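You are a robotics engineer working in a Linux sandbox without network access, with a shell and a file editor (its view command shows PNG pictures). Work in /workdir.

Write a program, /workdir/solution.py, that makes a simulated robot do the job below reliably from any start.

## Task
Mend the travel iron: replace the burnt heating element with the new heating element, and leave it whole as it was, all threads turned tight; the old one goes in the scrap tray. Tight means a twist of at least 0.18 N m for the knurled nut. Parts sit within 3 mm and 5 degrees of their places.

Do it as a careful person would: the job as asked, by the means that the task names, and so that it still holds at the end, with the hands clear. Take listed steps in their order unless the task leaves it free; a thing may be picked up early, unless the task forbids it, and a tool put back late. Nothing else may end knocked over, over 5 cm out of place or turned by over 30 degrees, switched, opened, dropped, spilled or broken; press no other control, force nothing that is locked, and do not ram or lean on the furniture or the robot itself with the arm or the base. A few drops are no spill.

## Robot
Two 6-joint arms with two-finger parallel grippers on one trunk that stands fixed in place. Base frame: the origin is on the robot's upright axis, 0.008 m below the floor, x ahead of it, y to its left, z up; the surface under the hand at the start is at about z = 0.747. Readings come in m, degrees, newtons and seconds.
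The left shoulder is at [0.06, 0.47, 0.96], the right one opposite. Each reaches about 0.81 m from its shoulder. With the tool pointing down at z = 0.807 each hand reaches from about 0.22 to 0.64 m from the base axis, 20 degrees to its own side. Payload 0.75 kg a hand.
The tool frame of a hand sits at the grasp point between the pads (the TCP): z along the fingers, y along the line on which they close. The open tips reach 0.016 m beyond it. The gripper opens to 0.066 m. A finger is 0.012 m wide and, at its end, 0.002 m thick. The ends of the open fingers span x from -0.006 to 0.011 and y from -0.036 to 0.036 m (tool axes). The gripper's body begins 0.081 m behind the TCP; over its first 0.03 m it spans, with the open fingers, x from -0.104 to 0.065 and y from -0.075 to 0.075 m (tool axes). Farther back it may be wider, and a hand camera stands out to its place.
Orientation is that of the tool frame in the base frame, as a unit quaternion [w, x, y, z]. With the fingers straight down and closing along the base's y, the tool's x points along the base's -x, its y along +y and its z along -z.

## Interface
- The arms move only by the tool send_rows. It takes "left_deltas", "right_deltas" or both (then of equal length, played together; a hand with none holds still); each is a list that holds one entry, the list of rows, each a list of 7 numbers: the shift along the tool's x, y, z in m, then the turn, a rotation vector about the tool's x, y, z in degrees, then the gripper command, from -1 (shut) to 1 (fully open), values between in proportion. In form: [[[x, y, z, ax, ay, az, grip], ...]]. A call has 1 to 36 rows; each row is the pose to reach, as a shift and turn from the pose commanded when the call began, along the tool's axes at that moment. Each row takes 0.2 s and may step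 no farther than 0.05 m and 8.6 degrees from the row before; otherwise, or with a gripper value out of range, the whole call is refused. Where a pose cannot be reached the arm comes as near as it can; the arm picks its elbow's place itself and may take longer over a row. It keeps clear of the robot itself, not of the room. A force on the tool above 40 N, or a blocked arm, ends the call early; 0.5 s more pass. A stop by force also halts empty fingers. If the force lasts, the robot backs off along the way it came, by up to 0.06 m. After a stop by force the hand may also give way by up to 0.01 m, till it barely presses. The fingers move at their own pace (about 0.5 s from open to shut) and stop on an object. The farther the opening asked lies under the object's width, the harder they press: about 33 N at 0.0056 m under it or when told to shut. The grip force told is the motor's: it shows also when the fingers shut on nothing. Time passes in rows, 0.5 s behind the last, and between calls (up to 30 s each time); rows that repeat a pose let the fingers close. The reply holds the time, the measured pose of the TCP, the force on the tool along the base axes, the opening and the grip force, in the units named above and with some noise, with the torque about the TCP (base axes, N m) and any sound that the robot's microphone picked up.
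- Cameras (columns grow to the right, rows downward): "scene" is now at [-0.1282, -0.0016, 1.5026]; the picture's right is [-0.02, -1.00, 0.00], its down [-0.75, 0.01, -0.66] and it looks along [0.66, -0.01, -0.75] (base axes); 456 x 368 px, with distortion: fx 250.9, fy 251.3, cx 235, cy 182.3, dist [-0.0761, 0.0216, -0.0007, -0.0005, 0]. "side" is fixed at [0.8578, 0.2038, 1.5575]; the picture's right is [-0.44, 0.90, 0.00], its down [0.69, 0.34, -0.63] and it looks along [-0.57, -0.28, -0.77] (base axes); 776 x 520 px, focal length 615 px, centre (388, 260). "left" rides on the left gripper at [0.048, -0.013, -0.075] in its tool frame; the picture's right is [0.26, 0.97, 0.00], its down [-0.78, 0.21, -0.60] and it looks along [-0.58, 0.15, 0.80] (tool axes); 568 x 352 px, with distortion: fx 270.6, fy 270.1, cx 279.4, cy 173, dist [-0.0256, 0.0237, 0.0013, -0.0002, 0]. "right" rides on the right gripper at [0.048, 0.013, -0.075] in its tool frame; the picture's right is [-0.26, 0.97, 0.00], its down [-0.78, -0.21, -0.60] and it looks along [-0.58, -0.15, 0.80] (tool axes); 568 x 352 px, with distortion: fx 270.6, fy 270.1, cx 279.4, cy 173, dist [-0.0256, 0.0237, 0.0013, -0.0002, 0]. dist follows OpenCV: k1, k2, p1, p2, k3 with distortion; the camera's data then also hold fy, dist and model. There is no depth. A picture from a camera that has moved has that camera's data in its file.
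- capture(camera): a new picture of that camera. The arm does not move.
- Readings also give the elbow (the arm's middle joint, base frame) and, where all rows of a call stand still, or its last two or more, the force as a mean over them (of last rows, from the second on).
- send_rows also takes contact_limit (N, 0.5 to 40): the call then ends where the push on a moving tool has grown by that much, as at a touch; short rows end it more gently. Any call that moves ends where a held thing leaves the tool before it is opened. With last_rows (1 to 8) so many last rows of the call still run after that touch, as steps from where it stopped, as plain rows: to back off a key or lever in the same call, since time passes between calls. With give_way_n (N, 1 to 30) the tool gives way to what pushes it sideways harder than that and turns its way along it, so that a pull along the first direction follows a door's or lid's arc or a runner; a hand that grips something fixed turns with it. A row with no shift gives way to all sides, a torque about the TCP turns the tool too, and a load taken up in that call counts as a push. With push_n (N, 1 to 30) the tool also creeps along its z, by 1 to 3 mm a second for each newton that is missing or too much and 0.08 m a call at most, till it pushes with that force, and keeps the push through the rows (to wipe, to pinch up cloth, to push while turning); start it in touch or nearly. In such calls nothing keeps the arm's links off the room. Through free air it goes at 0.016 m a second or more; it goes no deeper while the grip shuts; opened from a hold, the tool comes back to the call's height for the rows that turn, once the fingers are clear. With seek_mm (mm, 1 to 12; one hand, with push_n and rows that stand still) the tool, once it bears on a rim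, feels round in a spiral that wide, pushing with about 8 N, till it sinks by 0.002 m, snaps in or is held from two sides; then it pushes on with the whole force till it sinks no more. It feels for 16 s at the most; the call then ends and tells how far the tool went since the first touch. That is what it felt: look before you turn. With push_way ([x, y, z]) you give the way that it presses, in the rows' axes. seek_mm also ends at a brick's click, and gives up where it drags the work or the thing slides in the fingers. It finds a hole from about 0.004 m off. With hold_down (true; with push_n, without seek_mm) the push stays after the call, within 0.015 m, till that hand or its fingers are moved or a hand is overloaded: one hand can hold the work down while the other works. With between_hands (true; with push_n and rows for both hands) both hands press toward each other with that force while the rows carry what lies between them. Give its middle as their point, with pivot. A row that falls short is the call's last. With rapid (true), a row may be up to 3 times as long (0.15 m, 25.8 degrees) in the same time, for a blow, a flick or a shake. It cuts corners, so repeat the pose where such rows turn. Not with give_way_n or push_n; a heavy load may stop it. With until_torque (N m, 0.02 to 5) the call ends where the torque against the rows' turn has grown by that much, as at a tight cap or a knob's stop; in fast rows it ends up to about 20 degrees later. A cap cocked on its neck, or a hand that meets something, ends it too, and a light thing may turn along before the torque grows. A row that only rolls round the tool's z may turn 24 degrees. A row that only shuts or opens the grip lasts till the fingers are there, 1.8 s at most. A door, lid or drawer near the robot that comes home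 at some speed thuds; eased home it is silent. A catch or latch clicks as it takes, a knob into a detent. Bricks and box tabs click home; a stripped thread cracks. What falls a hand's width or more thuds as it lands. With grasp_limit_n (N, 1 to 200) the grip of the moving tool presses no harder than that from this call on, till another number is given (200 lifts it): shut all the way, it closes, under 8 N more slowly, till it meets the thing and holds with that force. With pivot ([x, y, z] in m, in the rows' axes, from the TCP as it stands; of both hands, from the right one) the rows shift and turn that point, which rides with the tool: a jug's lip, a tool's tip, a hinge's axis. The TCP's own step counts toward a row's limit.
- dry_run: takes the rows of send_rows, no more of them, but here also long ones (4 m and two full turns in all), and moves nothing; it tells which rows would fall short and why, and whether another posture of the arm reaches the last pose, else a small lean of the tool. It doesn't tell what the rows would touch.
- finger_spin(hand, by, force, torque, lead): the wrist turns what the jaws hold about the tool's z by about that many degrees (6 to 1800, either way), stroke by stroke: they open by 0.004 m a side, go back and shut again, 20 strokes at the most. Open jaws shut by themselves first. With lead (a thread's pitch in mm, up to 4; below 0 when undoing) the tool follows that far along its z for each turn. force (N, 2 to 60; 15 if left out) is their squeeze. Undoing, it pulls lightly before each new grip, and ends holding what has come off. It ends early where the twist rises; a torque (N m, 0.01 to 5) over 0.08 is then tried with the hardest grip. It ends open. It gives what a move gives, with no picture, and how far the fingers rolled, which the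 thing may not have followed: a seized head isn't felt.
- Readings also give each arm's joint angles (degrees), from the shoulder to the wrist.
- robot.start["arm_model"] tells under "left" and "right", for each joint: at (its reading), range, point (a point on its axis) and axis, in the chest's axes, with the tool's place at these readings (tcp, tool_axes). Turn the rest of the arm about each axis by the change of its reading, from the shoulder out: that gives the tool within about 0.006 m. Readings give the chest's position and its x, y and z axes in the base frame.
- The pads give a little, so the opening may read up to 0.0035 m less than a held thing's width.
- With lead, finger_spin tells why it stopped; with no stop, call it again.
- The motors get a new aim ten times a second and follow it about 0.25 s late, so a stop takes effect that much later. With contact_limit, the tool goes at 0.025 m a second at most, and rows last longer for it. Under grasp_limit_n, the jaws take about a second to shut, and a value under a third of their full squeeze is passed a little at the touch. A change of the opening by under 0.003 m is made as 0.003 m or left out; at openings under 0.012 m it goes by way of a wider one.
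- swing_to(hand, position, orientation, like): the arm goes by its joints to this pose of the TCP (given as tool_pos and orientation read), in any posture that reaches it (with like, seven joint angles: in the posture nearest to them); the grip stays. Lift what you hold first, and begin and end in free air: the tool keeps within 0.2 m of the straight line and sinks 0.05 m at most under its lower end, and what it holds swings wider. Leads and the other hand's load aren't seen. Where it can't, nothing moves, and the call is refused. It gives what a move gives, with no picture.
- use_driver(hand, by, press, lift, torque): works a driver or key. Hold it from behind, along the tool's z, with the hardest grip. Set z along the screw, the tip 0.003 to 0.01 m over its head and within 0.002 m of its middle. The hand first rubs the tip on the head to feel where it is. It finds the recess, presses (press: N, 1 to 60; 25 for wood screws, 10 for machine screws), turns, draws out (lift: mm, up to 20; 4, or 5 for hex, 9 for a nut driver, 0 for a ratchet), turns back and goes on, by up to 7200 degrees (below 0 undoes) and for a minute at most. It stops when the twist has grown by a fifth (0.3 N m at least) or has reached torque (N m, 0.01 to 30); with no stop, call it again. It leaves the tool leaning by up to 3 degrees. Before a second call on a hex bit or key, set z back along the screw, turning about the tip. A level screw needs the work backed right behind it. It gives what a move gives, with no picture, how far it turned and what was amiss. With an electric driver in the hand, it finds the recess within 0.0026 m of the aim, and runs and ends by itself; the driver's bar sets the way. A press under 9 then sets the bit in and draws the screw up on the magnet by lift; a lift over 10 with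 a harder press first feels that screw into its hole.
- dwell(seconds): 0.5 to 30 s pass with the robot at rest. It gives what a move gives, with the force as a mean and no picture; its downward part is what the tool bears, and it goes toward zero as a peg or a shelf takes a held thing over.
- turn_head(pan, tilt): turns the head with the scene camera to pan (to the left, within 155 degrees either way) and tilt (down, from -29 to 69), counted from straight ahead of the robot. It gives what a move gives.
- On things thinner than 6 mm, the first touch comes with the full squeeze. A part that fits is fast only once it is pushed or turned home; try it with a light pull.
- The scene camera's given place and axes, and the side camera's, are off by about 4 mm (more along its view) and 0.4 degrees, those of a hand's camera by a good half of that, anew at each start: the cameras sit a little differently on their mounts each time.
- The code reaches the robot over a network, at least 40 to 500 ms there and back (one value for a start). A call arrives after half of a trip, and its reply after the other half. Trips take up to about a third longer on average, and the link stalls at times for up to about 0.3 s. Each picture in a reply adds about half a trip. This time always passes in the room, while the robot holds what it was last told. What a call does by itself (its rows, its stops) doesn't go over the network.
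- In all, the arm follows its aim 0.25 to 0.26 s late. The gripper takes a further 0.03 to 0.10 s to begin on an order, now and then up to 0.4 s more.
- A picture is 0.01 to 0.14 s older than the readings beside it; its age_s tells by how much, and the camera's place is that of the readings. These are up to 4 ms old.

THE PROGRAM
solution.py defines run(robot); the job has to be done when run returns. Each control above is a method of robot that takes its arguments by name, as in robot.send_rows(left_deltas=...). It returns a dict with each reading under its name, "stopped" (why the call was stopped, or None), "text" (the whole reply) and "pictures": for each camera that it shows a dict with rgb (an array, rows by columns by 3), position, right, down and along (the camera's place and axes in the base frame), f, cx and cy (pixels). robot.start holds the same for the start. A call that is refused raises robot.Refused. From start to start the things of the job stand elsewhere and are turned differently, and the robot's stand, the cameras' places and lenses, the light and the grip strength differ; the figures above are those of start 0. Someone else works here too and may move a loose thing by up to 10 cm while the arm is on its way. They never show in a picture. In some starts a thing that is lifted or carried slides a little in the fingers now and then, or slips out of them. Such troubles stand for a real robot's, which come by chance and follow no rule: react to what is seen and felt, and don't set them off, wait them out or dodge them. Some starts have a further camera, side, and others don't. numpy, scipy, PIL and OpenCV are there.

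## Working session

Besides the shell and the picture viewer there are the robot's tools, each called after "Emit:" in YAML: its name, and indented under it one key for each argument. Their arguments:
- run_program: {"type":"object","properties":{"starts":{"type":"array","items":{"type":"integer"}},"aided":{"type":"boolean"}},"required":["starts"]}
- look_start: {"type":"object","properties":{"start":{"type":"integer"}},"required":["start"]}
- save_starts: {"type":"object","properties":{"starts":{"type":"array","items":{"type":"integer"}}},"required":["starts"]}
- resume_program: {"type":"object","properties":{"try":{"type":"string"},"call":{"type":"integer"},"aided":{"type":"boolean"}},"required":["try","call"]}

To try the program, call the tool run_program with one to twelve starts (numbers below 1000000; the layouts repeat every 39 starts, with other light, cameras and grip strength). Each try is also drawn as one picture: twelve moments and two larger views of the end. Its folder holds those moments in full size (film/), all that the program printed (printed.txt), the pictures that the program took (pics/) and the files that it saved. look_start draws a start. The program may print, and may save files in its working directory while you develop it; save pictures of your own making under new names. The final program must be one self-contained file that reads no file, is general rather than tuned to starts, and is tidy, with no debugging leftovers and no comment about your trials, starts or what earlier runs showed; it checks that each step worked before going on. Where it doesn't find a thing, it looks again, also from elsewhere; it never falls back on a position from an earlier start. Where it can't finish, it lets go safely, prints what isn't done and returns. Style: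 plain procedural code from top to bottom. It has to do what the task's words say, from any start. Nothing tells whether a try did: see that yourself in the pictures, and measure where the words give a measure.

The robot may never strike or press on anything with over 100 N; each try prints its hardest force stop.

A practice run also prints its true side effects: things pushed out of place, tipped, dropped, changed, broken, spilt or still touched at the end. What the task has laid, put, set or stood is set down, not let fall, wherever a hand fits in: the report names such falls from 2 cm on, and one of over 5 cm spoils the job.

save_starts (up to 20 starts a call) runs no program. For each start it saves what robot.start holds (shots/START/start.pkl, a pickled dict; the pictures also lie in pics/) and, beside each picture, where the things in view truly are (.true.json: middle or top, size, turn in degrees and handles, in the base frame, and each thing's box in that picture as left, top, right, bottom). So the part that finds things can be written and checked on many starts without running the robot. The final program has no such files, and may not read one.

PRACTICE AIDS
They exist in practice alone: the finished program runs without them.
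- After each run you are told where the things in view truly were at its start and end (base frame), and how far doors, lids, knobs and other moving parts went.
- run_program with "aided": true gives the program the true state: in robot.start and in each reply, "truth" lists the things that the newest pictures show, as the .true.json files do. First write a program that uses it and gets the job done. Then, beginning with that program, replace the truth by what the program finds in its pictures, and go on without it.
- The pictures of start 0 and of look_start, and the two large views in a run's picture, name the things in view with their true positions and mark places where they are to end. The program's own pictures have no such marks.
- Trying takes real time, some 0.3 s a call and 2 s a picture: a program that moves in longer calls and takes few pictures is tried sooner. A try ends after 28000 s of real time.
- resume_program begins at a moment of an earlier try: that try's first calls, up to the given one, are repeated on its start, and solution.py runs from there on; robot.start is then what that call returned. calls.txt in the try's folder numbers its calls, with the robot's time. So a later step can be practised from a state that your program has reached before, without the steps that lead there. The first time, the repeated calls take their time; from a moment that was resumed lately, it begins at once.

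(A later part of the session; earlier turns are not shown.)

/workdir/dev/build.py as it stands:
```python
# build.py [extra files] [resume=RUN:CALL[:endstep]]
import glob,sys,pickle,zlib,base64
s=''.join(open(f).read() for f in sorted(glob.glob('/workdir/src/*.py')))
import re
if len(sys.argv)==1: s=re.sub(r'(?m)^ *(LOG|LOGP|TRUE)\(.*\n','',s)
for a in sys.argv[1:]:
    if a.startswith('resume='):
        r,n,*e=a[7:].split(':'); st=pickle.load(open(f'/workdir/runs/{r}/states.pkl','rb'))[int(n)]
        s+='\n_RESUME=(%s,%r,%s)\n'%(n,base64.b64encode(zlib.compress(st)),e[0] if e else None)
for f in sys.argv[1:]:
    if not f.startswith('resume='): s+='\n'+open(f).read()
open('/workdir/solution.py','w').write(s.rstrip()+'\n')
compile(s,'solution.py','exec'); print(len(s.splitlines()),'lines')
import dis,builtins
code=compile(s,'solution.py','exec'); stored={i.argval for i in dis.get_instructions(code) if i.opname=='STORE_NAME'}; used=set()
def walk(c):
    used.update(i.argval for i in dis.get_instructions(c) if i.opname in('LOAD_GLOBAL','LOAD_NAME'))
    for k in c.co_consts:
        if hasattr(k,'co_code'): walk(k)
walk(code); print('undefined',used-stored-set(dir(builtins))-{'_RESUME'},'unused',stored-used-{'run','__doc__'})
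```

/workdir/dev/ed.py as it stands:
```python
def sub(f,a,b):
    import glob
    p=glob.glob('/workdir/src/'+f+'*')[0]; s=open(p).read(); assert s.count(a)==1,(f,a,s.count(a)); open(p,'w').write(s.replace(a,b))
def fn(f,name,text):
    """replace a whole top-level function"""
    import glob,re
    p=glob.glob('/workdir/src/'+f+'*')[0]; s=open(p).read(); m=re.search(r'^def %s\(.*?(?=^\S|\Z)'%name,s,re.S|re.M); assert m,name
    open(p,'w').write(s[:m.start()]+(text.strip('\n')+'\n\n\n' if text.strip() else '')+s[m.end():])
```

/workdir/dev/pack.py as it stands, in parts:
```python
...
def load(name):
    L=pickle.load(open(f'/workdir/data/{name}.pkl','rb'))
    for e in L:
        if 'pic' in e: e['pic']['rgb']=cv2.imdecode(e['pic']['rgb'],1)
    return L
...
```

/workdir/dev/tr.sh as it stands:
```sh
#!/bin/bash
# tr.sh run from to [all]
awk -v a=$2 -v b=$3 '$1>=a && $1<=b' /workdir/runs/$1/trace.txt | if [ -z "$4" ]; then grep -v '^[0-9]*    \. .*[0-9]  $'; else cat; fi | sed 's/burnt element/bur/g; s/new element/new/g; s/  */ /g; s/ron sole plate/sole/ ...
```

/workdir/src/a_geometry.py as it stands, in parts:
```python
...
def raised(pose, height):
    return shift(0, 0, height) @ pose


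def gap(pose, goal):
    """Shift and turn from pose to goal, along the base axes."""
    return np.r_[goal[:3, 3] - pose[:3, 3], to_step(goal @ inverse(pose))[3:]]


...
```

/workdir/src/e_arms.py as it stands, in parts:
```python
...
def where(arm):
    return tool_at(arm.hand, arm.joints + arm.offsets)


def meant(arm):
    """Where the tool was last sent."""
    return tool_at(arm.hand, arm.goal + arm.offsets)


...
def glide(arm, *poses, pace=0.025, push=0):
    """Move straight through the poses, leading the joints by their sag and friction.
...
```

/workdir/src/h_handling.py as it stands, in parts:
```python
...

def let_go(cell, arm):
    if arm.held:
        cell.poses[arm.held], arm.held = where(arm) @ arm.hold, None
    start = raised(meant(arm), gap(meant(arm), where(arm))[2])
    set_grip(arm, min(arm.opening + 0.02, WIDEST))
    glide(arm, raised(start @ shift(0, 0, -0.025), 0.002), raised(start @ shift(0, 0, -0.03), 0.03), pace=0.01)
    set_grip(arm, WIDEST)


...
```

```bash
cd /workdir && for r in 869 876 879; do f=runs/054_start$r/trace.txt; n=$(grep TROUBLE $f | head -1 | cut -d' ' -f1); echo "== $r $n"; grep calib $f | tail -1 | cut -c1-60; bash dev/tr.sh 054_start$r $((n-12)) $((n+1)) all | grep -v " fit .* 0\.[0-4][0-9] " | tail -18; done; grep -h "STOP" runs/054_start869/trace.txt | cut -c1-220
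```

```text
== 869 393
75  calib size 0.9612 table 0.7322 [ 0.4 -0.2 -0.2 -0.4 -1.9
385 fit 55 hood 0.82 [ 5. 12.2 -23.3 0.2 0.2 -0.1] tilt0.5 ERR [ 7.2 -3.4 2.1] -1 t0
385 fit 55 hood 0.82 [ 0.2 -0.1 0.7 0.2 0.2 -0.1] tilt0.5 ERR [ 7.2 -3.4 2.1] -1 t0
385 fit 55 hood 0.82 [-0. -0. 0. -0. -0. 0.] tilt0.5 ERR [ 7.2 -3.4 2.1] -1 t0
385 fit 55 hood 0.82 [-0. -0. 0. -0. -0. -0.] tilt0.5 ERR [ 7.2 -3.4 2.1] -1 t0
385 fit 55 hood 0.82 [-0. 0. -0. 0. 0. 0.] tilt0.5 ERR [ 7.2 -3.4 2.1] -1 t0
385 fit 55 hood 0.81 [ 0.3 0.1 0.5 0.1 0.1 -0.1] tilt0.2 ERR [ 7.3 -3.3 1.8] -1 t0
386 . l t906 [500.9 205. 793.4] q5 95.5 F [0.4, -1.0, 2.9] Mz 0.05 op50.0 0.1 
387 . l t908 [501. 205.1 782. ] q5 95.5 F [0.4, 0.3, 3.6] Mz 0.05 op50.0 0.0 
387 home_in miss [-0.3 0.1 -0.7 -0.1 0.3 -0. ] trim [0. 0. 0. 0. 0. 0.] q [31.4 46.4 71.9 -1.1 64. 95.7]
388 . l t909 [500.8 205.1 779. ] q5 95.5 F [1.3, -1.4, 2.9] Mz 0.01 op50.0 0.1 
389 . l t910 [501.1 204.9 775.1] q5 95.6 F [1.4, -1.6, 3.2] Mz 0.03 op50.0 0.0 
390 . l t912 [501.2 205. 771.6] q5 95.6 F [1.7, -1.0, 3.7] Mz 0.09 op50.0 0.0 
391 . l t913 [500.1 205.6 766.3] q5 95.6 F [-1.4, 0.6, 3.6] Mz 0.02 op50.0 0.0 
392 . l t915 [500.2 205.4 763.1] q5 95.6 F [-0.7, 0.7, 2.4] Mz 0.05 op50.0 0.1 
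393 . l t916 [499.4 205.7 760.9] q5 95.5 F [-6.5, 2.7, 2.1] Mz -0.06 op0.0 26.6 
393 TROUBLE the fingers missed the hood
393 recover 
394 . l t917 [499.2 205.7 760.9] q5 95.3 F [-6.4, 3.1, 1.8] Mz -0.02 op19.9 0.1 
== 876 416
74  calib size 0.9752 table 0.7348 [-1.4 -0.3 -0.   1.9  0.5
408 fit 56 hood 0.79 [ 10.6 6.5 -23.7 0.4 0.3 0.1] tilt0.5 ERR [7.1 1.8 1.2] 1 t0
408 fit 56 hood 0.78 [0.4 0.2 0.3 0.4 0.3 0.1] tilt0.5 ERR [7.1 1.8 1.2] 1 t0
408 fit 56 hood 0.78 [ 0. 0. -0. 0. -0. -0.] tilt0.5 ERR [7.1 1.9 1.1] 1 t0
408 fit 56 hood 0.78 [-0. -0. -0. -0. -0. 0.] tilt0.5 ERR [7.1 1.8 1.2] 1 t0
408 fit 56 hood 0.78 [ 0. 0. -0. 0. -0. 0.] tilt0.5 ERR [7.1 1.8 1.2] 1 t0
408 fit 56 hood 0.78 [0.3 0.1 0. 0.1 0.1 0.1] tilt0.2 ERR [7.1 1.8 1.2] 1 t0
409 . r t848 [ 300.1 -180.6 799.1] q5 10.5 F [-5.4, -5.7, 3.1] Mz 0.06 op50.8 0.2 
410 . r t850 [ 300.7 -179.5 788. ] q5 10.3 F [1.7, 1.0, 3.6] Mz 0.01 op50.8 0.1 
410 home_in miss [-0.7 -0.4 -1.1 -0.4 0.3 0. ] trim [0. 0. 0. 0. 0. 0.] q [ 49.4 24.1 113.6 2.8 42.8 10.3]
411 . r t851 [ 300.9 -179.5 784.3] q5 10.3 F [1.3, 1.5, 3.2] Mz -0.02 op50.8 0.1 
412 . r t852 [ 301.1 -179.2 780.2] q5 10.3 F [1.0, 1.1, 3.5] Mz -0.03 op50.8 0.1 
413 . r t853 [ 301.1 -179.3 776.9] q5 10.3 F [1.6, 1.3, 4.4] Mz -0.01 op50.8 0.0 
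414 . r t854 [ 301.1 -179.3 773.2] q5 10.3 F [0.6, 1.1, 3.2] Mz -0.06 op50.8 0.0 
415 . r t856 [ 301.3 -179.3 769.6] q5 10.3 F [2.2, 0.2, 3.1] Mz 0.0 op50.8 0.0 
416 . r t857 [ 301. -178.9 769.6] q5 9.8 F [0.4, 0.2, 2.8] Mz 0.06 op0.0 25.5 
416 TROUBLE the fingers missed the hood
416 recover 
417 . r t858 [ 301.6 -179.6 769.6] q5 10.3 F [-0.4, 0.1, 3.0] Mz -0.03 op20.1 0.0 
== 879 384
73  calib size 1.0672 table 0.7307 [ 0.7  0.3 -0.5  0.  -2.5
377 fit 54 sole+new 0.66 [-0.5 0.7 -0.4 -0. 0. -0. ] tilt0.2 ERR [ 5.3 -6.5 -0.5] -1 t0
377 fit 54 new 0.66 [ 0. 0. -0. -0. 0. -0.] tilt0.2 ERR [ 5.4 -6.5 -0.8] -1 t0
377 on pins new -0.002069106600388615
377 true eating element [0.422, 0.063, 0.751] -112.0 0 [0.744, 0.758]
377 true avel iron hood [0.271, 0.422, 0.749] -100.0 0 [0.731, 0.767]
377 recover 
377 STEP 8 put_on hood
378 . l t834 [431. 84.9 835.4] q5 -16.2 F [7.9, -7.4, -3.2] Mz -0.04 op66.0 0.0 
379 . l t838 [433.4 89.4 834.8] q5 -69.8 F [3.4, -2.9, 0.5] Mz -0.04 op66.0 0.1 
380 . swing l t839 [433.1 89.9 834. ] q5 -69.8 F [5.7, -6.1, 0.5] Mz -0.03 op66.0 0.0 
381 fit 55 sole+new 0.68 [ 0.2 1. -0.1 0. 0. -0.2] tilt0.2 ERR [ 5.5 -5.4 -0.5] -1 t0
381 take_hold left hood 
382 . l t844 [278.1 451.1 820.6] q5 -99.6 F [6.3, -1.8, -2.6] Mz 0.04 op66.0 0.0 
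383 . swing l t844 [278.1 451.2 820.7] q5 -99.5 F [3.6, -0.9, -2.7] Mz 0.04 op66.0 0.0 
384 TROUBLE the hood is not where it was
384 recover 
384 search hood
385 . l t852 [229.4 386.3 902.6] q5 0.0 F [0.5, 0.6, -5.2] Mz -0.01 op66.0 0.1 
243    . send_ l t612 [319.1 187.5 746.8] q5 -87.0 F [-1.3, 1.4, 1.7] Mz 0.04 op35.7 0.1 STOP stopped in row 1 (left hand): the force on the tool passed its limit at 49 N (the readings are from after the stop); the comma
560    . send_ l t1290 [325.   39.3 786.8] q5 35.6 F [-4.6, 7.0, -1.6] Mz -0.11 op22.4 32.5 STOP stopped in row 16 (left hand): the torque grew by the amount asked; the commanded pose is now the measured one 
```

```bash
cd /workdir && bash dev/tr.sh 054_start869 236 245 all | grep -v " fit "; bash dev/tr.sh 054_start869 394 404 | grep " fit " | head -1;  grep -H "passed its limit" runs/04[6-9]*/trace.txt runs/05*/trace.txt | sed 's/  */ /g; s/runs.//; s/.trace.txt//' | sed 's/STOP stopped in//; s/the force on the tool passed its limit//' | cut -c1-170; python3 - <<'E'
import pickle
for r,lo,hi in (('869',380,410),('876',405,430)):
    for e in pickle.load(open(f'/workdir/runs/054_start{r}/log.pkl','rb')):
        if lo<e['n']<hi: print(r,e['n'],[t['centre'] for t in e['truth'] if 'hood' in t['name']])
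E
```

```text
236 . l t602 [322.6 182.7 830.8] q5 -86.4 F [6.0, -6.6, -4.7] Mz -0.03 op22.4 28.9 
237 . l t604 [322.4 184.2 772. ] q5 -87.6 F [1.0, -0.6, 2.6] Mz -0.05 op22.4 29.1 
238 . swing l t605 [322.3 184.4 770.8] q5 -87.7 F [0.4, -0.2, 3.0] Mz -0.07 op22.4 28.9 
240 . l t608 [322. 184.8 750.3] q5 -87.8 F [0.0, 0.2, 3.3] Mz -0.07 op22.4 28.8 
241 . l t610 [321.1 185.6 746.3] q5 -87.9 F [-3.8, 2.3, 3.6] Mz -0.02 op22.4 29.3 
242 . l t611 [322.5 184.3 746.2] q5 -87.9 F [-3.0, 3.2, 10.8] Mz -0.04 op22.4 29.3 
243 . l t612 [319.1 187.5 746.8] q5 -87.0 F [-1.3, 1.4, 1.7] Mz 0.04 op35.7 0.1 STOP stopped in row 1 (left hand): the force on the tool passed its limit at 49 N (the rea
244 . l t615 [321.5 186. 802.4] q5 -87.8 F [-0.2, 0.3, -5.6] Mz 0.04 op42.7 0.1 
245 . l t616 [321.4 186. 802.5] q5 -87.8 F [0.8, 0.6, -6.3] Mz 0.08 op65.8 0.0 
402 fit 57 hood 0.81 [ 1.2 1.2 -0.4 0.3 0.8 -0.2] tilt0.4 ERR [ 6.2 -3. 3.1] -1 t0
046_start828:656 . send_ l t1354 [390.8 54. 804.1] q5 151.3 F [1.6, -1.2, -1.2] Mz 0.01 op33.7 0.0  row 1 (left hand):  at 40 N (the readings are from after the stop); th
046_start830:311 . send_ l t717 [417.3 302. 753. ] q5 93.2 F [4.1, -2.0, 4.0] Mz -0.08 op61.2 0.1  row 1 (left hand):  at 40 N (the readings are from after the stop); the
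050_start857:257 . send_ l t640 [270. 302.7 753.9] q5 -45.0 F [-2.8, 0.0, 6.8] Mz 0.02 op45.3 0.1  row 2 (left hand):  at 48 N (the readings are from after the stop); the
054_start869:243 . send_ l t612 [319.1 187.5 746.8] q5 -87.0 F [-1.3, 1.4, 1.7] Mz 0.04 op35.7 0.1  row 1 (left hand):  at 49 N (the readings are from after the stop); th
869 381 [[0.499, 0.201, 0.747]]
869 385 [[0.499, 0.201, 0.747]]
869 399 [[0.53, 0.116, 0.747]]
869 402 [[0.53, 0.116, 0.747]]
869 405 [[0.53, 0.116, 0.747]]
869 409 [[0.53, 0.116, 0.747]]
876 408 [[0.292, -0.176, 0.75]]
876 422 [[0.28, -0.093, 0.75]]
876 425 [[0.28, -0.093, 0.75]]
876 429 [[0.28, -0.093, 0.75]]
```

```bash
cd /workdir && python3 - <<'E'
import sys; sys.path.insert(0,'dev')
from ed import *
sub('h','''def let_go(cell, arm):
    if arm.held:
        cell.poses[arm.held], arm.held = where(arm) @ arm.hold, None
    start = raised(meant(arm), gap(meant(arm), where(arm))[2])
''','''def let_go(cell, arm):
    """Open and withdraw. The fingertips reach as low as the nut, so they stop pressing first."""
    start = raised(meant(arm), gap(meant(arm), where(arm))[2])
    if arm.held == "nut":
        glide(arm, start)
    if arm.held:
        cell.poses[arm.held], arm.held = where(arm) @ arm.hold, None
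''')
E
best() { awk '{k=$1; if($0~/ fit /){s=0; for(i=4;i<8;i++) if($i~/^0\.[0-9][0-9]$/){s=$i;break}; if(s>b[k]){b[k]=s; l[k]=$0}} else print} END{for(k in l) print l[k]}' | sort -n -s -k1,1; }
n=$(grep TROUBLE runs/054_start877/trace.txt | head -1 | cut -d' ' -f1); bash dev/tr.sh 054_start877 $((n-2)) $((n+95)) | grep -v candidate | best; grep "op[0-9.]* [23][0-9]\.[0-9]" runs/054_start877/trace.txt | awk -v n=$n '$1>n && $1<n+80' | sed 's/  */ /g' | head -4;  n=$(grep TROUBLE runs/054_start878/trace.txt | head -1 | cut -d' ' -f1); echo; bash dev/tr.sh 054_start878 $((n-2)) $((n+6)) | grep " fit.* nut"
```

```text
328 set_down right 
328 fit 45 new 0.62 [-0.6 0.4 -0.1 -0. -0.1 -0.5] tilt1.9 ERR [-9.7 0.3 0.7] -0 t2
329 . r t703 [ 426.4 -138.3 792.1] q5 27.1 F [4.5, 3.2, 0.0] Mz 0.04 op0.0 18.2 STOP stopped in row 10 (right hand): the held thing left the tool; the commanded pose is n
329 TROUBLE stopped in row 10 (right hand): the held thing left the tool; the commanded pose is now the measured one
329 recover 
332 search new
339 STEP 7 put_on new
339 take_hold right new 
339 fit 47 new 0.69 [-1.5 0.2 -0.1 1.2 -0.4 0. ] tilt8.8 ERR [-8.2 -0.6 -2. ] 0 t9
342 fit 48 new 0.68 [-0.7 0.2 2.1 -0.5 0.8 0. ] tilt9.2 ERR [-8.9 -0.3 0.1] 0 t9
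346 home_in miss [ 0.1 -0.3 -0.8 -0.1 0.1 -0.1] trim [ 0.2 0.5 0.2 -0.1 -0. -0.1] q [38.8 41.2 81.6 -8.5 58.8 43.7]
351 TROUBLE the fingers missed the new
351 recover 
354 search new
360 STEP 7 put_on new
360 take_hold right new 
360 fit 50 new 0.70 [-1.7 -0.1 1.4 -1. 0.5 0.3] tilt8.4 ERR [-8.5 -0.2 -2. ] -0 t9
363 fit 51 new 0.67 [-1. 0.4 2.2 -0.3 0.8 -0.1] tilt8.5 ERR [-9.5 0.2 0.2] -0 t9
365 home_in miss [-0.5 -0.5 0. -0.3 0.2 -0.2] trim [0. 0. 0. 0. 0. 0.] q [ 42.5 37. 91.2 -20.5 46.5 56.1]
370 TROUBLE the fingers missed the new
370 recover 
373 search new
379 STEP 7 put_on new
379 take_hold right new 
379 fit 53 new 0.69 [-1. -0.3 0.1 1.3 -0.5 -0.2] tilt8.1 ERR [-8.8 -0.5 -2.3] -0 t9
382 fit 54 new 0.67 [ 14.9 0.8 -22.4 -0.4 0.3 0.2] tilt8.3 ERR [-9.5 -0.5 -0.7] -0 t9
387 home_in miss [-0.5 0.3 -0.9 0.1 0.2 0.1] trim [-0.5 -0.3 -0.2 -0.1 0.1 -0.1] q [36.3 35.3 91.2 -4.1 50.5 36.3]
393 lift right new
395 set_down right 
395 fit 55 new 0.56 [-0.3 0.1 -0. 0.5 1.8 -2.5] tilt3.0 ERR [-9.4 -0.2 0. ] 0 t1
398 fit 56 new 0.64 [ 0.1 0.1 -0.3 -0.2 0.5 0. ] tilt1.1 ERR [-9.2 -2.3 -0.9] 0 t2
405 fit 57 new 0.65 [ -2.4 8.4 -16. 1.3 0.6 -0.7] tilt1.9 ERR [-9. -1. -3.3] 0 t0
411 take_hold left new 
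411 fit 58 sole 0.75 [-2.3 -0.6 -0.2 -0. -0. 0.6] tilt0.1 ERR [-8.3 -1.1 -0. ] 1 t0
415 fit 59 new 0.67 [ 1.5 1.1 0.4 -0.1 0. -0.3] tilt0.1 ERR [-8. -0.9 -0.5] -0 t0
417 home_in miss [-0.1 0.6 -0.1 0.2 -0.2 -0.1] trim [0. 0. 0. 0. 0. 0.] q [ 61.2 49.9 66.7 -1.1 59.7 -59. ]
423 lift left new
351 . send_ r t739 [ 457.9 -180.7 773.7] q5 44.1 F [-5.2, -3.7, 7.8] Mz 0.11 op46.6 32.9 
370 . send_ r t777 [ 453.5 -176.6 774.7] q5 57.0 F [-7.0, -5.3, 8.8] Mz 0.07 op46.9 32.8 
393 . send_ r t827 [ 448.6 -196.5 776.4] q5 36.4 F [-3.9, -1.6, 6.2] Mz -0.01 op6.5 32.9 
394 . send_ r t830 [ 445.7 -198.7 800.4] q5 36.2 F [0.5, 0.9, -6.3] Mz 0.01 op6.5 32.8 

464 fit 61 nut 0.74 [-0.7 -3.4 -3.4 10.8 -1.3 0.3] tilt2.5 ERR [ 7.4 -4.2 2.1] 175 t0
464 fit 61 nut 0.74 [ 4.3 -2. -15.1 10.7 -1.3 0.3] tilt2.6 ERR [ 7.3 -4.2 2.4] 175 t0
464 fit 61 nut 0.74 [ 9.2 -0.5 -26.7 10.9 -1.2 0.3] tilt2.4 ERR [ 7.1 -4.2 2.8] 175 t0
464 fit 61 nut 0.74 [-0.7 -3.4 -3.4 10.7 -1.3 0.2] tilt2.6 ERR [ 7.4 -4.2 2.1] 175 t0
464 fit 61 nut 0.74 [ 0. 0.1 -0.1 1. -0.1 0.4] tilt1.5 ERR [ 7.4 -4.1 2. ] 175 t0
464 fit 61 nut 0.74 [ 0.1 0.1 -0.4 1.1 -0.1 0.4] tilt1.5 ERR [ 7.4 -4.1 2. ] 175 t0
464 fit 61 nut 0.74 [ 0.3 0.1 -0.7 1. -0.2 0.4] tilt1.4 ERR [ 7.4 -4.1 2.1] 175 t0
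464 fit 61 nut 0.74 [-0.4 0. -0. -0. 0. 0.1] tilt0.0 ERR [ 7.1 -4.1 2.9] 175 t0
```

```bash
cd /workdir && cat runs/0*/printed.txt | grep "left the tool" | sed 's/:.*//' | sort | uniq -c; for r in runs/0*; do f=$r/trace.txt; [ -f $f ] || continue; for n in hood "new element" "burnt element"; do t=$(grep " fit [0-9]* $n " $f | grep -o ' t[0-9]*$' | tr -d ' t' | awk '$1>35{c[int($1/30+0.5)*30]++} END{for(k in c) printf "%s:%s ",k,c[k]}'); [ -n "$t" ] && echo "$(basename $r) $n $t"; done; done; true
```

```text
      1 <run_path>.Trouble
      5 While fitting the hood
     22 While fitting the new element
      7 While lifting the hood off
      1 While pulling the handle off
     10 While putting the burnt element in the scrap tray
      6 While starting the nut on its thread
      1 While turning the nut tight
      7 While undoing the nut
030_start11 new element 90:2 180:1 
030_start12 burnt element 180:6 
035_start38 hood 30:26 
041_start38 new element 180:35 
```

```bash
cd /workdir && for r in 041_start38 030_start12 030_start11; do echo "== $r"; cut -c1-130 runs/$r/printed.txt | uniq -c | tail -7; done; f=runs/041_start38/trace.txt; n=$(grep " t180$\| t17[0-9]$" $f | head -1 | cut -d' ' -f1); echo first $n; grep "STEP\|TROUBLE" $f | cut -c1-100 | awk -v n=$n '$1>n-90 && $1<n+30'; m=$(grep TROUBLE $f | awk -v n=$n '$1<n{m=$1} END{print m}'); bash dev/tr.sh 041_start38 $((m-5)) $((m)) all | tail -12
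```

```text
== 041_start38
      1 While fitting the new element: stopped in row 5 (right hand): the held thing left the tool; the commanded pose is now the measured
      3 While fitting the new element: there is no way to carry the new element
      1 While fitting the new element: stopped in row 6 (right hand): the arm was blocked (forearm on something outside); the commanded po
      1 While fitting the new element: stopped in row 3 (right hand): the arm was blocked (hand on something outside); the commanded pose 
      1 While fitting the new element: stopped in row 18 (right hand): the arm was blocked (hand on something outside); the commanded pose
      1 Not done: fitting the new element; fitting the hood; starting the nut on its thread; turning the nut tight; pressing the handle ho
== 030_start12
      1 While undoing the nut: stopped in row 15 (left hand): the held thing left the tool; the commanded pose is now the measured one
      1 While undoing the nut: the fingers missed the nut
      1 While putting the burnt element in the scrap tray: stopped in row 11 (left hand): the held thing left the tool; the commanded pose
      6 While putting the burnt element in the scrap tray: the burnt element is not where it was
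      1 Not done: putting the burnt element in the scrap tray; fitting the new element; fitting the hood; starting the nut on its thread; 
== 030_start11
      1 While fitting the new element: stopped in row 12 (right hand): the held thing left the tool; the commanded pose is now the measure
      1 While fitting the new element: stopped in row 6 (right hand): the force on the tool passed its limit at 40 N (the readings are fro
      1 While fitting the new element: stopped in row 5 (right hand): the force on the tool passed its limit at 40 N (the readings are fro
      1 While fitting the new element: stopped in row 6 (right hand): the force on the tool passed its limit at 40 N (the readings are fro
      2 While fitting the new element: stopped in row 5 (right hand): the force on the tool passed its limit at 40 N (the readings are fro
      1 While fitting the new element: stopped in row 6 (right hand): the force on the tool passed its limit at 40 N (the readings are fro
      1 Not done: fitting the new element; fitting the hood; starting the nut on its thread; turning the nut tight; pressing the handle ho
first 334
249 STEP 5 take_off hood
277 STEP 6 scrap burnt element
310 STEP 7 put_on new element
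324 TROUBLE stopped in row 5 (right hand): the held thing left the tool; the commanded pose is now t
349 STEP 7 put_on new element
349 TROUBLE there is no way to carry the new element
319 . r t689 [ 262.3 -168.6 766. ] q5 -28.6 F [1.5, 1.9, 3.5] Mz -0.01 op66.1 0.1 
320 . r t690 [ 261.6 -169.4 763.5] q5 -28.6 F [1.2, 1.7, 4.5] Mz -0.05 op66.1 0.2 
321 . r t691 [ 261.3 -169.6 760.6] q5 -28.5 F [-0.1, -0.4, 8.6] Mz -0.11 op65.8 0.1 
322 . r t692 [ 261.5 -169.5 760.5] q5 -28.1 F [-2.8, -1.7, 17.3] Mz -0.18 op65.5 0.0 
323 . r t694 [ 264.1 -169.8 760.5] q5 -28.7 F [-1.7, -3.5, 16.5] Mz -0.02 op54.3 32.5 
323 lift right new
324 . r t696 [ 260.1 -171.4 772.9] q5 -28.9 F [0.5, 2.1, -0.5] Mz 0.04 op5.3 32.9 STOP stopped in row 5 (right hand): the held thing left the tool; the commanded pose is 
324 TROUBLE stopped in row 5 (right hand): the held thing left the tool; the commanded pose is now the measured one
324 recover 
```

```bash
cd /workdir && python3 dev/build.py && awk 'length>120' solution.py | wc -l; grep -n "LOG\|TRUE(\|truth\|open(\|pickle" solution.py; cp solution.py old/final2.py; cp -r src old/src11; python3 -m pyflakes solution.py 2>&1 | head -3
```

```text
1708 lines
undefined set() unused set()
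0
python3.13: No module named pyflakes
```

Emit:
run_program:
  starts: [880,881,882,883,884,885,886,887,888,889,890,891]

```text
start 880: the program ran to its end; ended at 1251 s after 636 calls; force stops 0; side effects: none; picture: runs/055_start880/film.png
truly, at the start (base frame, m): travel iron sole plate middle [0.351, -0.052, 0.772], turned -174.0 degrees; new heating element middle [0.315, -0.264, 0.764], turned 165.0 degrees; travel iron hood middle [0.351, -0.052, 0.772], turned -174.0 degrees; knurled nut middle [0.367, -0.05, 0.791], turned -148.0 degrees; travel iron handle middle [0.362, -0.051, 0.815], turned -174.0 degrees; scrap top [0.439, 0.119, 0.751], turned -111.0 degrees; spares tray middle [0.344, -0.31, 0.751], turned -92.0 degrees; scrap tray middle [0.439, 0.119, 0.751], turned -111.0 degrees
truly, at the end (base frame, m): travel iron sole plate middle [0.346, -0.055, 0.772], turned -171.0 degrees; new heating element middle [0.351, -0.054, 0.762], turned -171.0 degrees; travel iron hood middle [0.347, -0.055, 0.772], turned -171.0 degrees; knurled nut middle [0.362, -0.052, 0.79], turned 28.0 degrees; travel iron handle middle [0.358, -0.053, 0.815], turned -171.0 degrees; burnt heating element middle [0.436, 0.12, 0.757], turned -111.0 degrees; scrap top [0.439, 0.119, 0.751], turned -111.0 degrees; spares tray middle [0.344, -0.31, 0.751], turned -92.0 degrees
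The nut is tight: 0.41 N m at the wrist.
The iron is mended.

start 881: the program ran to its end; ended at 1377 s after 649 calls; force stops 0; side effects: none; picture: runs/055_start881/film.png
truly, at the start (base frame, m): travel iron sole plate middle [0.45, 0.025, 0.764], turned -96.0 degrees; new heating element middle [0.329, -0.198, 0.756], turned 22.0 degrees; travel iron hood middle [0.45, 0.025, 0.764], turned -96.0 degrees; knurled nut middle [0.452, 0.041, 0.783], turned -96.0 degrees; travel iron handle middle [0.451, 0.037, 0.807], turned -96.0 degrees; scrap top [0.459, 0.258, 0.743], turned -115.0 degrees; scrap tray middle [0.459, 0.258, 0.743], turned -115.0 degrees; spares tray middle [0.335, -0.293, 0.744], turned -128.0 degrees
truly, at the end (base frame, m): travel iron sole plate middle [0.447, 0.029, 0.764], turned -98.0 degrees; new heating element middle [0.448, 0.033, 0.754], turned -98.0 degrees; travel iron hood middle [0.447, 0.028, 0.764], turned -98.0 degrees; knurled nut middle [0.45, 0.045, 0.783], turned 134.0 degrees; travel iron handle middle [0.449, 0.041, 0.807], turned -98.0 degrees; burnt heating element middle [0.456, 0.258, 0.749], turned -115.0 degrees; scrap top [0.457, 0.259, 0.743], turned -115.0 degrees; spares tray middle [0.335, -0.293, 0.744], turned -128.0 degrees; small orange t-shirt middle [0.669, 0.567, 0.772], its own corners (two of the hem, then the upper outer ends) [[0.585, 0.565, 0.743], [0.655, 0.573, 0.742], [0.698, 0.457, 0.741], [0.624, 0.649, 0.741]], the middle of its top edge [0.741, 0.529, 0.745], 20% lying open
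The nut is tight: 0.35 N m at the wrist.
The iron is mended.

start 882: the program ran to its end; ended at 1260 s after 570 calls; force stops 0; side effects: none; picture: runs/055_start882/film.png
truly, at the start (base frame, m): travel iron sole plate middle [0.329, 0.071, 0.767], turned -131.0 degrees; new heating element middle [0.334, -0.177, 0.76], turned -30.0 degrees; travel iron hood middle [0.329, 0.071, 0.768], turned -131.0 degrees; knurled nut middle [0.34, 0.083, 0.789], turned -9.0 degrees; travel iron handle middle [0.337, 0.08, 0.813], turned -131.0 degrees; scrap top [0.341, 0.351, 0.745], turned -82.0 degrees; scrap tray middle [0.341, 0.351, 0.746], turned -82.0 degrees; spares tray middle [0.358, -0.229, 0.747], turned -102.0 degrees
truly, at the end (base frame, m): travel iron sole plate middle [0.322, 0.077, 0.767], turned -132.0 degrees; new heating element middle [0.326, 0.081, 0.758], turned -132.0 degrees; travel iron hood middle [0.322, 0.077, 0.768], turned -133.0 degrees; knurled nut middle [0.333, 0.09, 0.787], turned -94.0 degrees; travel iron handle middle [0.33, 0.087, 0.813], turned -132.0 degrees; burnt heating element middle [0.338, 0.347, 0.752], turned -82.0 degrees; scrap top [0.341, 0.351, 0.745], turned -82.0 degrees; scrap tray middle [0.341, 0.351, 0.746], turned -82.0 degrees; small orange t-shirt middle [0.605, 0.622, 0.775], its own corners (two of the hem, then the upper outer ends) [[0.522, 0.612, 0.746], [0.591, 0.626, 0.745], [0.644, 0.515, 0.744], [0.552, 0.699, 0.744]], the middle of its top edge [0.68, 0.591, 0.748], 20% lying open
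The nut is tight: 0.38 N m at the wrist.
The iron is mended.

start 883: the program ran to its end; ended at 1428 s after 632 calls; force stops 0; side effects: none; picture: runs/055_start883/film.png
truly, at the start (base frame, m): travel iron sole plate middle [0.403, -0.117, 0.773], turned -77.0 degrees; new heating element middle [0.353, -0.448, 0.764], turned 38.0 degrees; travel iron hood middle [0.403, -0.117, 0.773], turned -77.0 degrees; knurled nut middle [0.399, -0.1, 0.793], turned -77.0 degrees; travel iron handle middle [0.4, -0.105, 0.82], turned -77.0 degrees; scrap top [0.345, 0.22, 0.75], turned -120.0 degrees; scrap tray middle [0.345, 0.22, 0.75], turned -120.0 degrees; spares tray middle [0.309, -0.406, 0.751], turned -90.0 degrees
truly, at the end (base frame, m): travel iron sole plate middle [0.403, -0.122, 0.773], turned -76.0 degrees; new heating element middle [0.402, -0.117, 0.763], turned -76.0 degrees; travel iron hood middle [0.403, -0.122, 0.773], turned -76.0 degrees; knurled nut middle [0.398, -0.105, 0.793], turned 1.0 degrees; travel iron handle middle [0.399, -0.11, 0.82], turned -76.0 degrees; burnt heating element middle [0.344, 0.221, 0.757], turned -120.0 degrees; scrap top [0.345, 0.22, 0.75], turned -120.0 degrees; spares tray middle [0.308, -0.404, 0.751], turned -90.0 degrees; small orange t-shirt middle [0.589, 0.478, 0.78], its own corners (two of the hem, then the upper outer ends) [[0.506, 0.472, 0.751], [0.575, 0.483, 0.75], [0.622, 0.369, 0.749], [0.541, 0.558, 0.749]], the middle of its top edge [0.662, 0.442, 0.753], 20% lying open
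The nut is tight: 0.42 N m at the wrist.
The iron is mended.

start 884: the program ran to its end; ended at 1317 s after 661 calls; force stops 0; side effects: none; picture: runs/055_start884/film.png
truly, at the start (base frame, m): travel iron sole plate middle [0.364, 0.113, 0.757], turned -158.0 degrees; new heating element middle [0.364, -0.118, 0.749], turned 54.0 degrees; travel iron hood middle [0.364, 0.113, 0.758], turned -158.0 degrees; knurled nut middle [0.379, 0.119, 0.778], turned -116.0 degrees; travel iron handle middle [0.375, 0.118, 0.801], turned -158.0 degrees; scrap top [0.434, 0.357, 0.736], turned -107.0 degrees; spares tray middle [0.31, -0.188, 0.737], turned -95.0 degrees; scrap tray middle [0.434, 0.357, 0.736], turned -107.0 degrees
truly, at the end (base frame, m): travel iron sole plate middle [0.361, 0.117, 0.757], turned -154.0 degrees; new heating element middle [0.366, 0.119, 0.748], turned -154.0 degrees; travel iron hood middle [0.361, 0.116, 0.758], turned -154.0 degrees; knurled nut middle [0.376, 0.124, 0.776], turned -104.0 degrees; travel iron handle middle [0.372, 0.122, 0.801], turned -154.0 degrees; burnt heating element middle [0.431, 0.362, 0.742], turned -107.0 degrees; scrap top [0.434, 0.357, 0.736], turned -107.0 degrees; scrap tray middle [0.434, 0.357, 0.736], turned -107.0 degrees; small orange t-shirt middle [0.66, 0.623, 0.765], its own corners (two of the hem, then the upper outer ends) [[0.576, 0.62, 0.737], [0.646, 0.628, 0.736], [0.69, 0.513, 0.735], [0.614, 0.704, 0.735]], the middle of its top edge [0.732, 0.586, 0.739], 20% lying open
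The nut is tight: 0.41 N m at the wrist.
The iron is mended.

start 885: the program ran to its end; ended at 1359 s after 637 calls; force stops 0; side effects: none; picture: runs/055_start885/film.png
truly, at the start (base frame, m): travel iron sole plate middle [0.38, -0.107, 0.776], turned -106.0 degrees; new heating element middle [0.313, -0.402, 0.768], turned -81.0 degrees; travel iron hood middle [0.38, -0.107, 0.776], turned -106.0 degrees; knurled nut middle [0.385, -0.091, 0.796], turned -106.0 degrees; travel iron handle middle [0.383, -0.095, 0.822], turned -106.0 degrees; scrap top [0.445, 0.12, 0.753], turned -83.0 degrees; scrap tray middle [0.445, 0.12, 0.754], turned -83.0 degrees; spares tray middle [0.308, -0.342, 0.755], turned -130.0 degrees
truly, at the end (base frame, m): travel iron sole plate middle [0.381, -0.113, 0.776], turned -107.0 degrees; new heating element middle [0.382, -0.108, 0.766], turned -107.0 degrees; travel iron hood middle [0.381, -0.112, 0.776], turned -107.0 degrees; knurled nut middle [0.385, -0.097, 0.796], turned -171.0 degrees; travel iron handle middle [0.384, -0.101, 0.822], turned -107.0 degrees; burnt heating element middle [0.443, 0.119, 0.76], turned 97.0 degrees; scrap top [0.445, 0.12, 0.753], turned -83.0 degrees; spares tray middle [0.306, -0.341, 0.755], turned -130.0 degrees
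The nut is tight: 0.38 N m at the wrist.
The iron is mended.

start 886: the program ran to its end; ended at 1445 s after 648 calls; force stops 0; side effects: none; picture: runs/055_start886/film.png
truly, at the start (base frame, m): travel iron sole plate middle [0.307, 0.122, 0.772], turned -114.0 degrees; new heating element middle [0.433, -0.071, 0.765], turned -122.0 degrees; travel iron hood middle [0.307, 0.122, 0.773], turned -114.0 degrees; knurled nut middle [0.313, 0.137, 0.791], turned 35.0 degrees; travel iron handle middle [0.311, 0.133, 0.815], turned -114.0 degrees; scrap top [0.375, 0.359, 0.752], turned -70.0 degrees; spares tray middle [0.406, -0.087, 0.753], turned -76.0 degrees; scrap tray middle [0.375, 0.359, 0.753], turned -70.0 degrees
truly, at the end (base frame, m): travel iron sole plate middle [0.31, 0.123, 0.772], turned -115.0 degrees; new heating element middle [0.311, 0.126, 0.763], turned -115.0 degrees; travel iron hood middle [0.31, 0.123, 0.773], turned -115.0 degrees; knurled nut middle [0.316, 0.137, 0.791], turned 68.0 degrees; travel iron handle middle [0.315, 0.133, 0.815], turned -115.0 degrees; burnt heating element middle [0.374, 0.357, 0.759], turned -69.0 degrees; scrap top [0.375, 0.359, 0.752], turned -70.0 degrees; small orange t-shirt middle [0.429, 0.788, 0.781], its own corners (two of the hem, then the upper outer ends) [[0.349, 0.76, 0.752], [0.414, 0.789, 0.751], [0.49, 0.692, 0.751], [0.36, 0.851, 0.751]], the middle of its top edge [0.509, 0.774, 0.755], 20% lying open; scrap tray middle [0.375, 0.359, 0.753], turned -70.0 degrees; ironing tub middle [0.514, 0.79, 0.784], turned -81.0 degrees; small orange t-shirt middle [0.601, 0.803, 0.781], its own corners (two of the hem, then the upper outer ends) [[0.573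, 0.789, 0.751], [0.601, 0.785, 0.751], [0.678, 0.73, 0.751], [0.571, 0.899, 0.751]], the middle of its top edge [0.638, 0.838, 0.752], 20% lying open
While putting the burnt element in the scrap tray: stopped in row 7 (left hand): the held thing left the tool; the commanded pose is now the measured one
The nut is tight: 0.39 N m at the wrist.
The iron is mended.

start 887: the program ran to its end; ended at 1169 s after 559 calls; force stops 0; side effects: none; picture: runs/055_start887/film.png
truly, at the start (base frame, m): travel iron sole plate middle [0.405, 0.073, 0.771], turned -71.0 degrees; new heating element middle [0.55, -0.293, 0.762], turned 39.0 degrees; travel iron hood middle [0.405, 0.073, 0.771], turned -71.0 degrees; knurled nut middle [0.4, 0.09, 0.793], turned 170.0 degrees; travel iron handle middle [0.401, 0.085, 0.818], turned -71.0 degrees; scrap top [0.315, 0.287, 0.747], turned -92.0 degrees; scrap tray middle [0.315, 0.287, 0.748], turned -92.0 degrees; spares tray middle [0.467, -0.26, 0.749], turned -51.0 degrees
truly, at the end (base frame, m): travel iron sole plate middle [0.397, 0.082, 0.771], turned -70.0 degrees; new heating element middle [0.396, 0.086, 0.761], turned -70.0 degrees; travel iron hood middle [0.397, 0.081, 0.771], turned -70.0 degrees; knurled nut middle [0.391, 0.098, 0.791], turned -96.0 degrees; travel iron handle middle [0.393, 0.094, 0.818], turned -70.0 degrees; burnt heating element middle [0.311, 0.287, 0.754], turned -93.0 degrees; scrap top [0.315, 0.287, 0.747], turned -92.0 degrees; small orange t-shirt middle [0.484, 0.623, 0.777], its own corners (two of the hem, then the upper outer ends) [[0.406, 0.59, 0.748], [0.469, 0.623, 0.747], [0.551, 0.531, 0.747], [0.412, 0.683, 0.747]], the middle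 of its top edge [0.564, 0.613, 0.751], 20% lying open; ironing tub middle [0.569, 0.629, 0.781], turned -77.0 degrees; scrap tray middle [0.315, 0.287, 0.748], turned -92.0 degrees; small orange t-shirt middle [0.655, 0.647, 0.777], its own corners (two of the hem, then the upper outer ends) [[0.628, 0.632, 0.747], [0.656, 0.629, 0.747], [0.737, 0.578, 0.747], [0.62, 0.742, 0.747]], the middle of its top edge [0.69, 0.685, 0.748], 20% lying open
The nut is tight: 0.45 N m at the wrist.
The iron is mended.

start 888: the program ran to its end; ended at 1528 s after 710 calls; force stops 0; side effects: none; picture: runs/055_start888/film.png
truly, at the start (base frame, m): travel iron sole plate middle [0.406, -0.132, 0.765], turned -125.0 degrees; new heating element middle [0.244, -0.299, 0.755], turned 180.0 degrees; travel iron hood middle [0.406, -0.132, 0.765], turned -125.0 degrees; knurled nut middle [0.416, -0.117, 0.787], turned 162.0 degrees; travel iron handle middle [0.414, -0.121, 0.814], turned -125.0 degrees; scrap top [0.454, 0.161, 0.74], turned -146.0 degrees; scrap tray middle [0.454, 0.161, 0.741], turned -146.0 degrees; spares tray middle [0.156, -0.335, 0.741], turned -130.0 degrees
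truly, at the end (base frame, m): travel iron sole plate middle [0.402, -0.137, 0.765], turned -126.0 degrees; new heating element middle [0.405, -0.132, 0.754], turned -126.0 degrees; travel iron hood middle [0.402, -0.136, 0.765], turned -126.0 degrees; knurled nut middle [0.413, -0.122, 0.786], turned 9.0 degrees; travel iron handle middle [0.41, -0.126, 0.814], turned -126.0 degrees; burnt heating element middle [0.454, 0.162, 0.748], turned 33.0 degrees; scrap top [0.455, 0.16, 0.74], turned -146.0 degrees; spares tray middle [0.156, -0.334, 0.741], turned -130.0 degrees
While fitting the new element: the right arm can't get to [ 0.42 -0.11  0.82]
The nut is tight: 0.41 N m at the wrist.
The iron is mended.

start 889: the program ran to its end; ended at 1496 s after 675 calls; force stops 0; side effects: none; picture: runs/055_start889/film.png
truly, at the start (base frame, m): travel iron sole plate middle [0.322, 0.102, 0.772], turned -60.0 degrees; new heating element middle [0.429, -0.094, 0.765], turned -59.0 degrees; travel iron hood middle [0.322, 0.102, 0.773], turned -60.0 degrees; knurled nut middle [0.313, 0.116, 0.793], turned 49.0 degrees; travel iron handle middle [0.316, 0.112, 0.817], turned -60.0 degrees; scrap top [0.27, 0.401, 0.75], turned -90.0 degrees; scrap tray middle [0.27, 0.401, 0.751], turned -90.0 degrees; spares tray middle [0.434, -0.135, 0.752], turned -96.0 degrees; small orange t-shirt middle [0.421, 0.744, 0.78], its own corners (two of the hem, then the upper outer ends) [[0.344, 0.711, 0.751], [0.406, 0.744, 0.75], [0.488, 0.652, 0.75], [0.349, 0.803, 0.75]], the middle of its top edge [0.502, 0.735, 0.754], 20% lying open; ironing tub middle [0.506, 0.751, 0.787], turned -77.0 degrees
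truly, at the end (base frame, m): travel iron sole plate middle [0.326, 0.103, 0.772], turned -59.0 degrees; new heating element middle [0.323, 0.107, 0.763], turned -59.0 degrees; travel iron hood middle [0.326, 0.103, 0.773], turned -60.0 degrees; knurled nut middle [0.317, 0.117, 0.792], turned 48.0 degrees; travel iron handle middle [0.32, 0.114, 0.817], turned -59.0 degrees; burnt heating element middle [0.269, 0.398, 0.757], turned -90.0 degrees; scrap top [0.27, 0.401, 0.75], turned -90.0 degrees; small orange t-shirt middle [0.421, 0.744, 0.78], its own corners (two of the hem, then the upper outer ends) [[0.344, 0.711, 0.751], [0.406, 0.744, 0.75], [0.488, 0.652, 0.75], [0.349, 0.803, 0.75]], the middle of its top edge [0.502, 0.735, 0.754], 20% lying open; scrap tray middle [0.27, 0.401, 0.751], turned -90.0 degrees; ironing tub middle [0.506, 0.751, 0.787], turned -77.0 degrees; small orange t-shirt middle [0.592, 0.768, 0.78], its own corners (two of the hem, then the upper outer ends) [[0.565, 0.753, 0.75], [0.593, 0.751, 0.75], [0.674, 0.7, 0.75], [0.557, 0.863, 0.75]], the middle of its top edge [0.628, 0.806, 0.751], 20% lying open
While fitting the new element: stopped in row 4 (right hand): the held thing left the tool; the commanded pose is now the measured one
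While starting the nut on its thread: stopped in row 8 (left hand): the held thing left the tool; the commanded pose is now the measured one
The nut is tight: 0.38 N m at the wrist.
The iron is mended.

start 890: the program ran to its end; ended at 1360 s after 669 calls; force stops 0; side effects: none; picture: runs/055_start890/film.png
truly, at the start (base frame, m): travel iron sole plate middle [0.489, -0.077, 0.76], turned -80.0 degrees; new heating element middle [0.411, -0.302, 0.753], turned 149.0 degrees; travel iron hood middle [0.489, -0.077, 0.761], turned -80.0 degrees; knurled nut middle [0.487, -0.062, 0.78], turned -93.0 degrees; travel iron handle middle [0.487, -0.066, 0.803], turned -80.0 degrees; scrap top [0.434, 0.151, 0.74], turned -103.0 degrees; scrap tray middle [0.434, 0.151, 0.74], turned -103.0 degrees; spares tray middle [0.384, -0.313, 0.741], turned -98.0 degrees
truly, at the end (base frame, m): travel iron sole plate middle [0.479, -0.088, 0.76], turned -80.0 degrees; new heating element middle [0.479, -0.084, 0.751], turned -80.0 degrees; travel iron hood middle [0.479, -0.088, 0.761], turned -80.0 degrees; knurled nut middle [0.476, -0.073, 0.779], turned 18.0 degrees; travel iron handle middle [0.477, -0.077, 0.803], turned -80.0 degrees; burnt heating element middle [0.435, 0.147, 0.746], turned -103.0 degrees; scrap top [0.438, 0.149, 0.74], turned -104.0 degrees; spares tray middle [0.384, -0.313, 0.741], turned -98.0 degrees; small orange t-shirt middle [0.604, 0.525, 0.769], its own corners (two of the hem, then the upper outer ends) [[0.52, 0.516, 0.74], [0.589, 0.53, 0.739], [0.642, 0.418, 0.739], [0.551, 0.603, 0.739]], the middle of its top edge [0.678, 0.494, 0.743], 20% lying open
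The nut is tight: 0.37 N m at the wrist.
The iron is mended.

start 891: the program ran to its end; ended at 1253 s after 628 calls; force stops 0; side effects: none; picture: runs/055_start891/film.png
truly, at the start (base frame, m): travel iron sole plate middle [0.413, -0.016, 0.763], turned -103.0 degrees; new heating element middle [0.415, -0.363, 0.753], turned 70.0 degrees; travel iron hood middle [0.413, -0.016, 0.763], turned -103.0 degrees; knurled nut middle [0.417, 0.001, 0.786], turned -173.0 degrees; travel iron handle middle [0.416, -0.003, 0.813], turned -103.0 degrees; scrap top [0.391, 0.25, 0.738], turned -77.0 degrees; scrap tray middle [0.391, 0.25, 0.738], turned -77.0 degrees; spares tray middle [0.45, -0.313, 0.739], turned -112.0 degrees
truly, at the end (base frame, m): travel iron sole plate middle [0.406, -0.006, 0.763], turned -103.0 degrees; new heating element middle [0.407, -0.001, 0.752], turned -104.0 degrees; travel iron hood middle [0.406, -0.007, 0.763], turned -104.0 degrees; knurled nut middle [0.41, 0.012, 0.784], turned -173.0 degrees; travel iron handle middle [0.409, 0.007, 0.813], turned -103.0 degrees; burnt heating element middle [0.39, 0.248, 0.745], turned -77.0 degrees; scrap top [0.391, 0.25, 0.738], turned -77.0 degrees; small orange t-shirt middle [0.489, 0.61, 0.768], its own corners (two of the hem, then the upper outer ends) [[0.41, 0.583, 0.739], [0.474, 0.611, 0.738], [0.549, 0.513, 0.737], [0.422, 0.674, 0.737]], the middle of its top edge [0.569, 0.595, 0.741], 20% lying open; ironing tub middle [0.574, 0.61, 0.774], turned -81.0 degrees; spares tray middle [0.45, -0.313, 0.739], turned -112.0 degrees; small orange t-shirt middle [0.662, 0.622, 0.768], its own corners (two of the hem, then the upper outer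 ends) [[0.634, 0.609, 0.738], [0.661, 0.604, 0.737], [0.738, 0.548, 0.737], [0.634, 0.719, 0.738]], the middle of its top edge [0.7, 0.657, 0.738], 20% lying open; scrap tray middle [0.391, 0.25, 0.738], turned -77.0 degrees
The nut is tight: 0.38 N m at the wrist.
The iron is mended.
```

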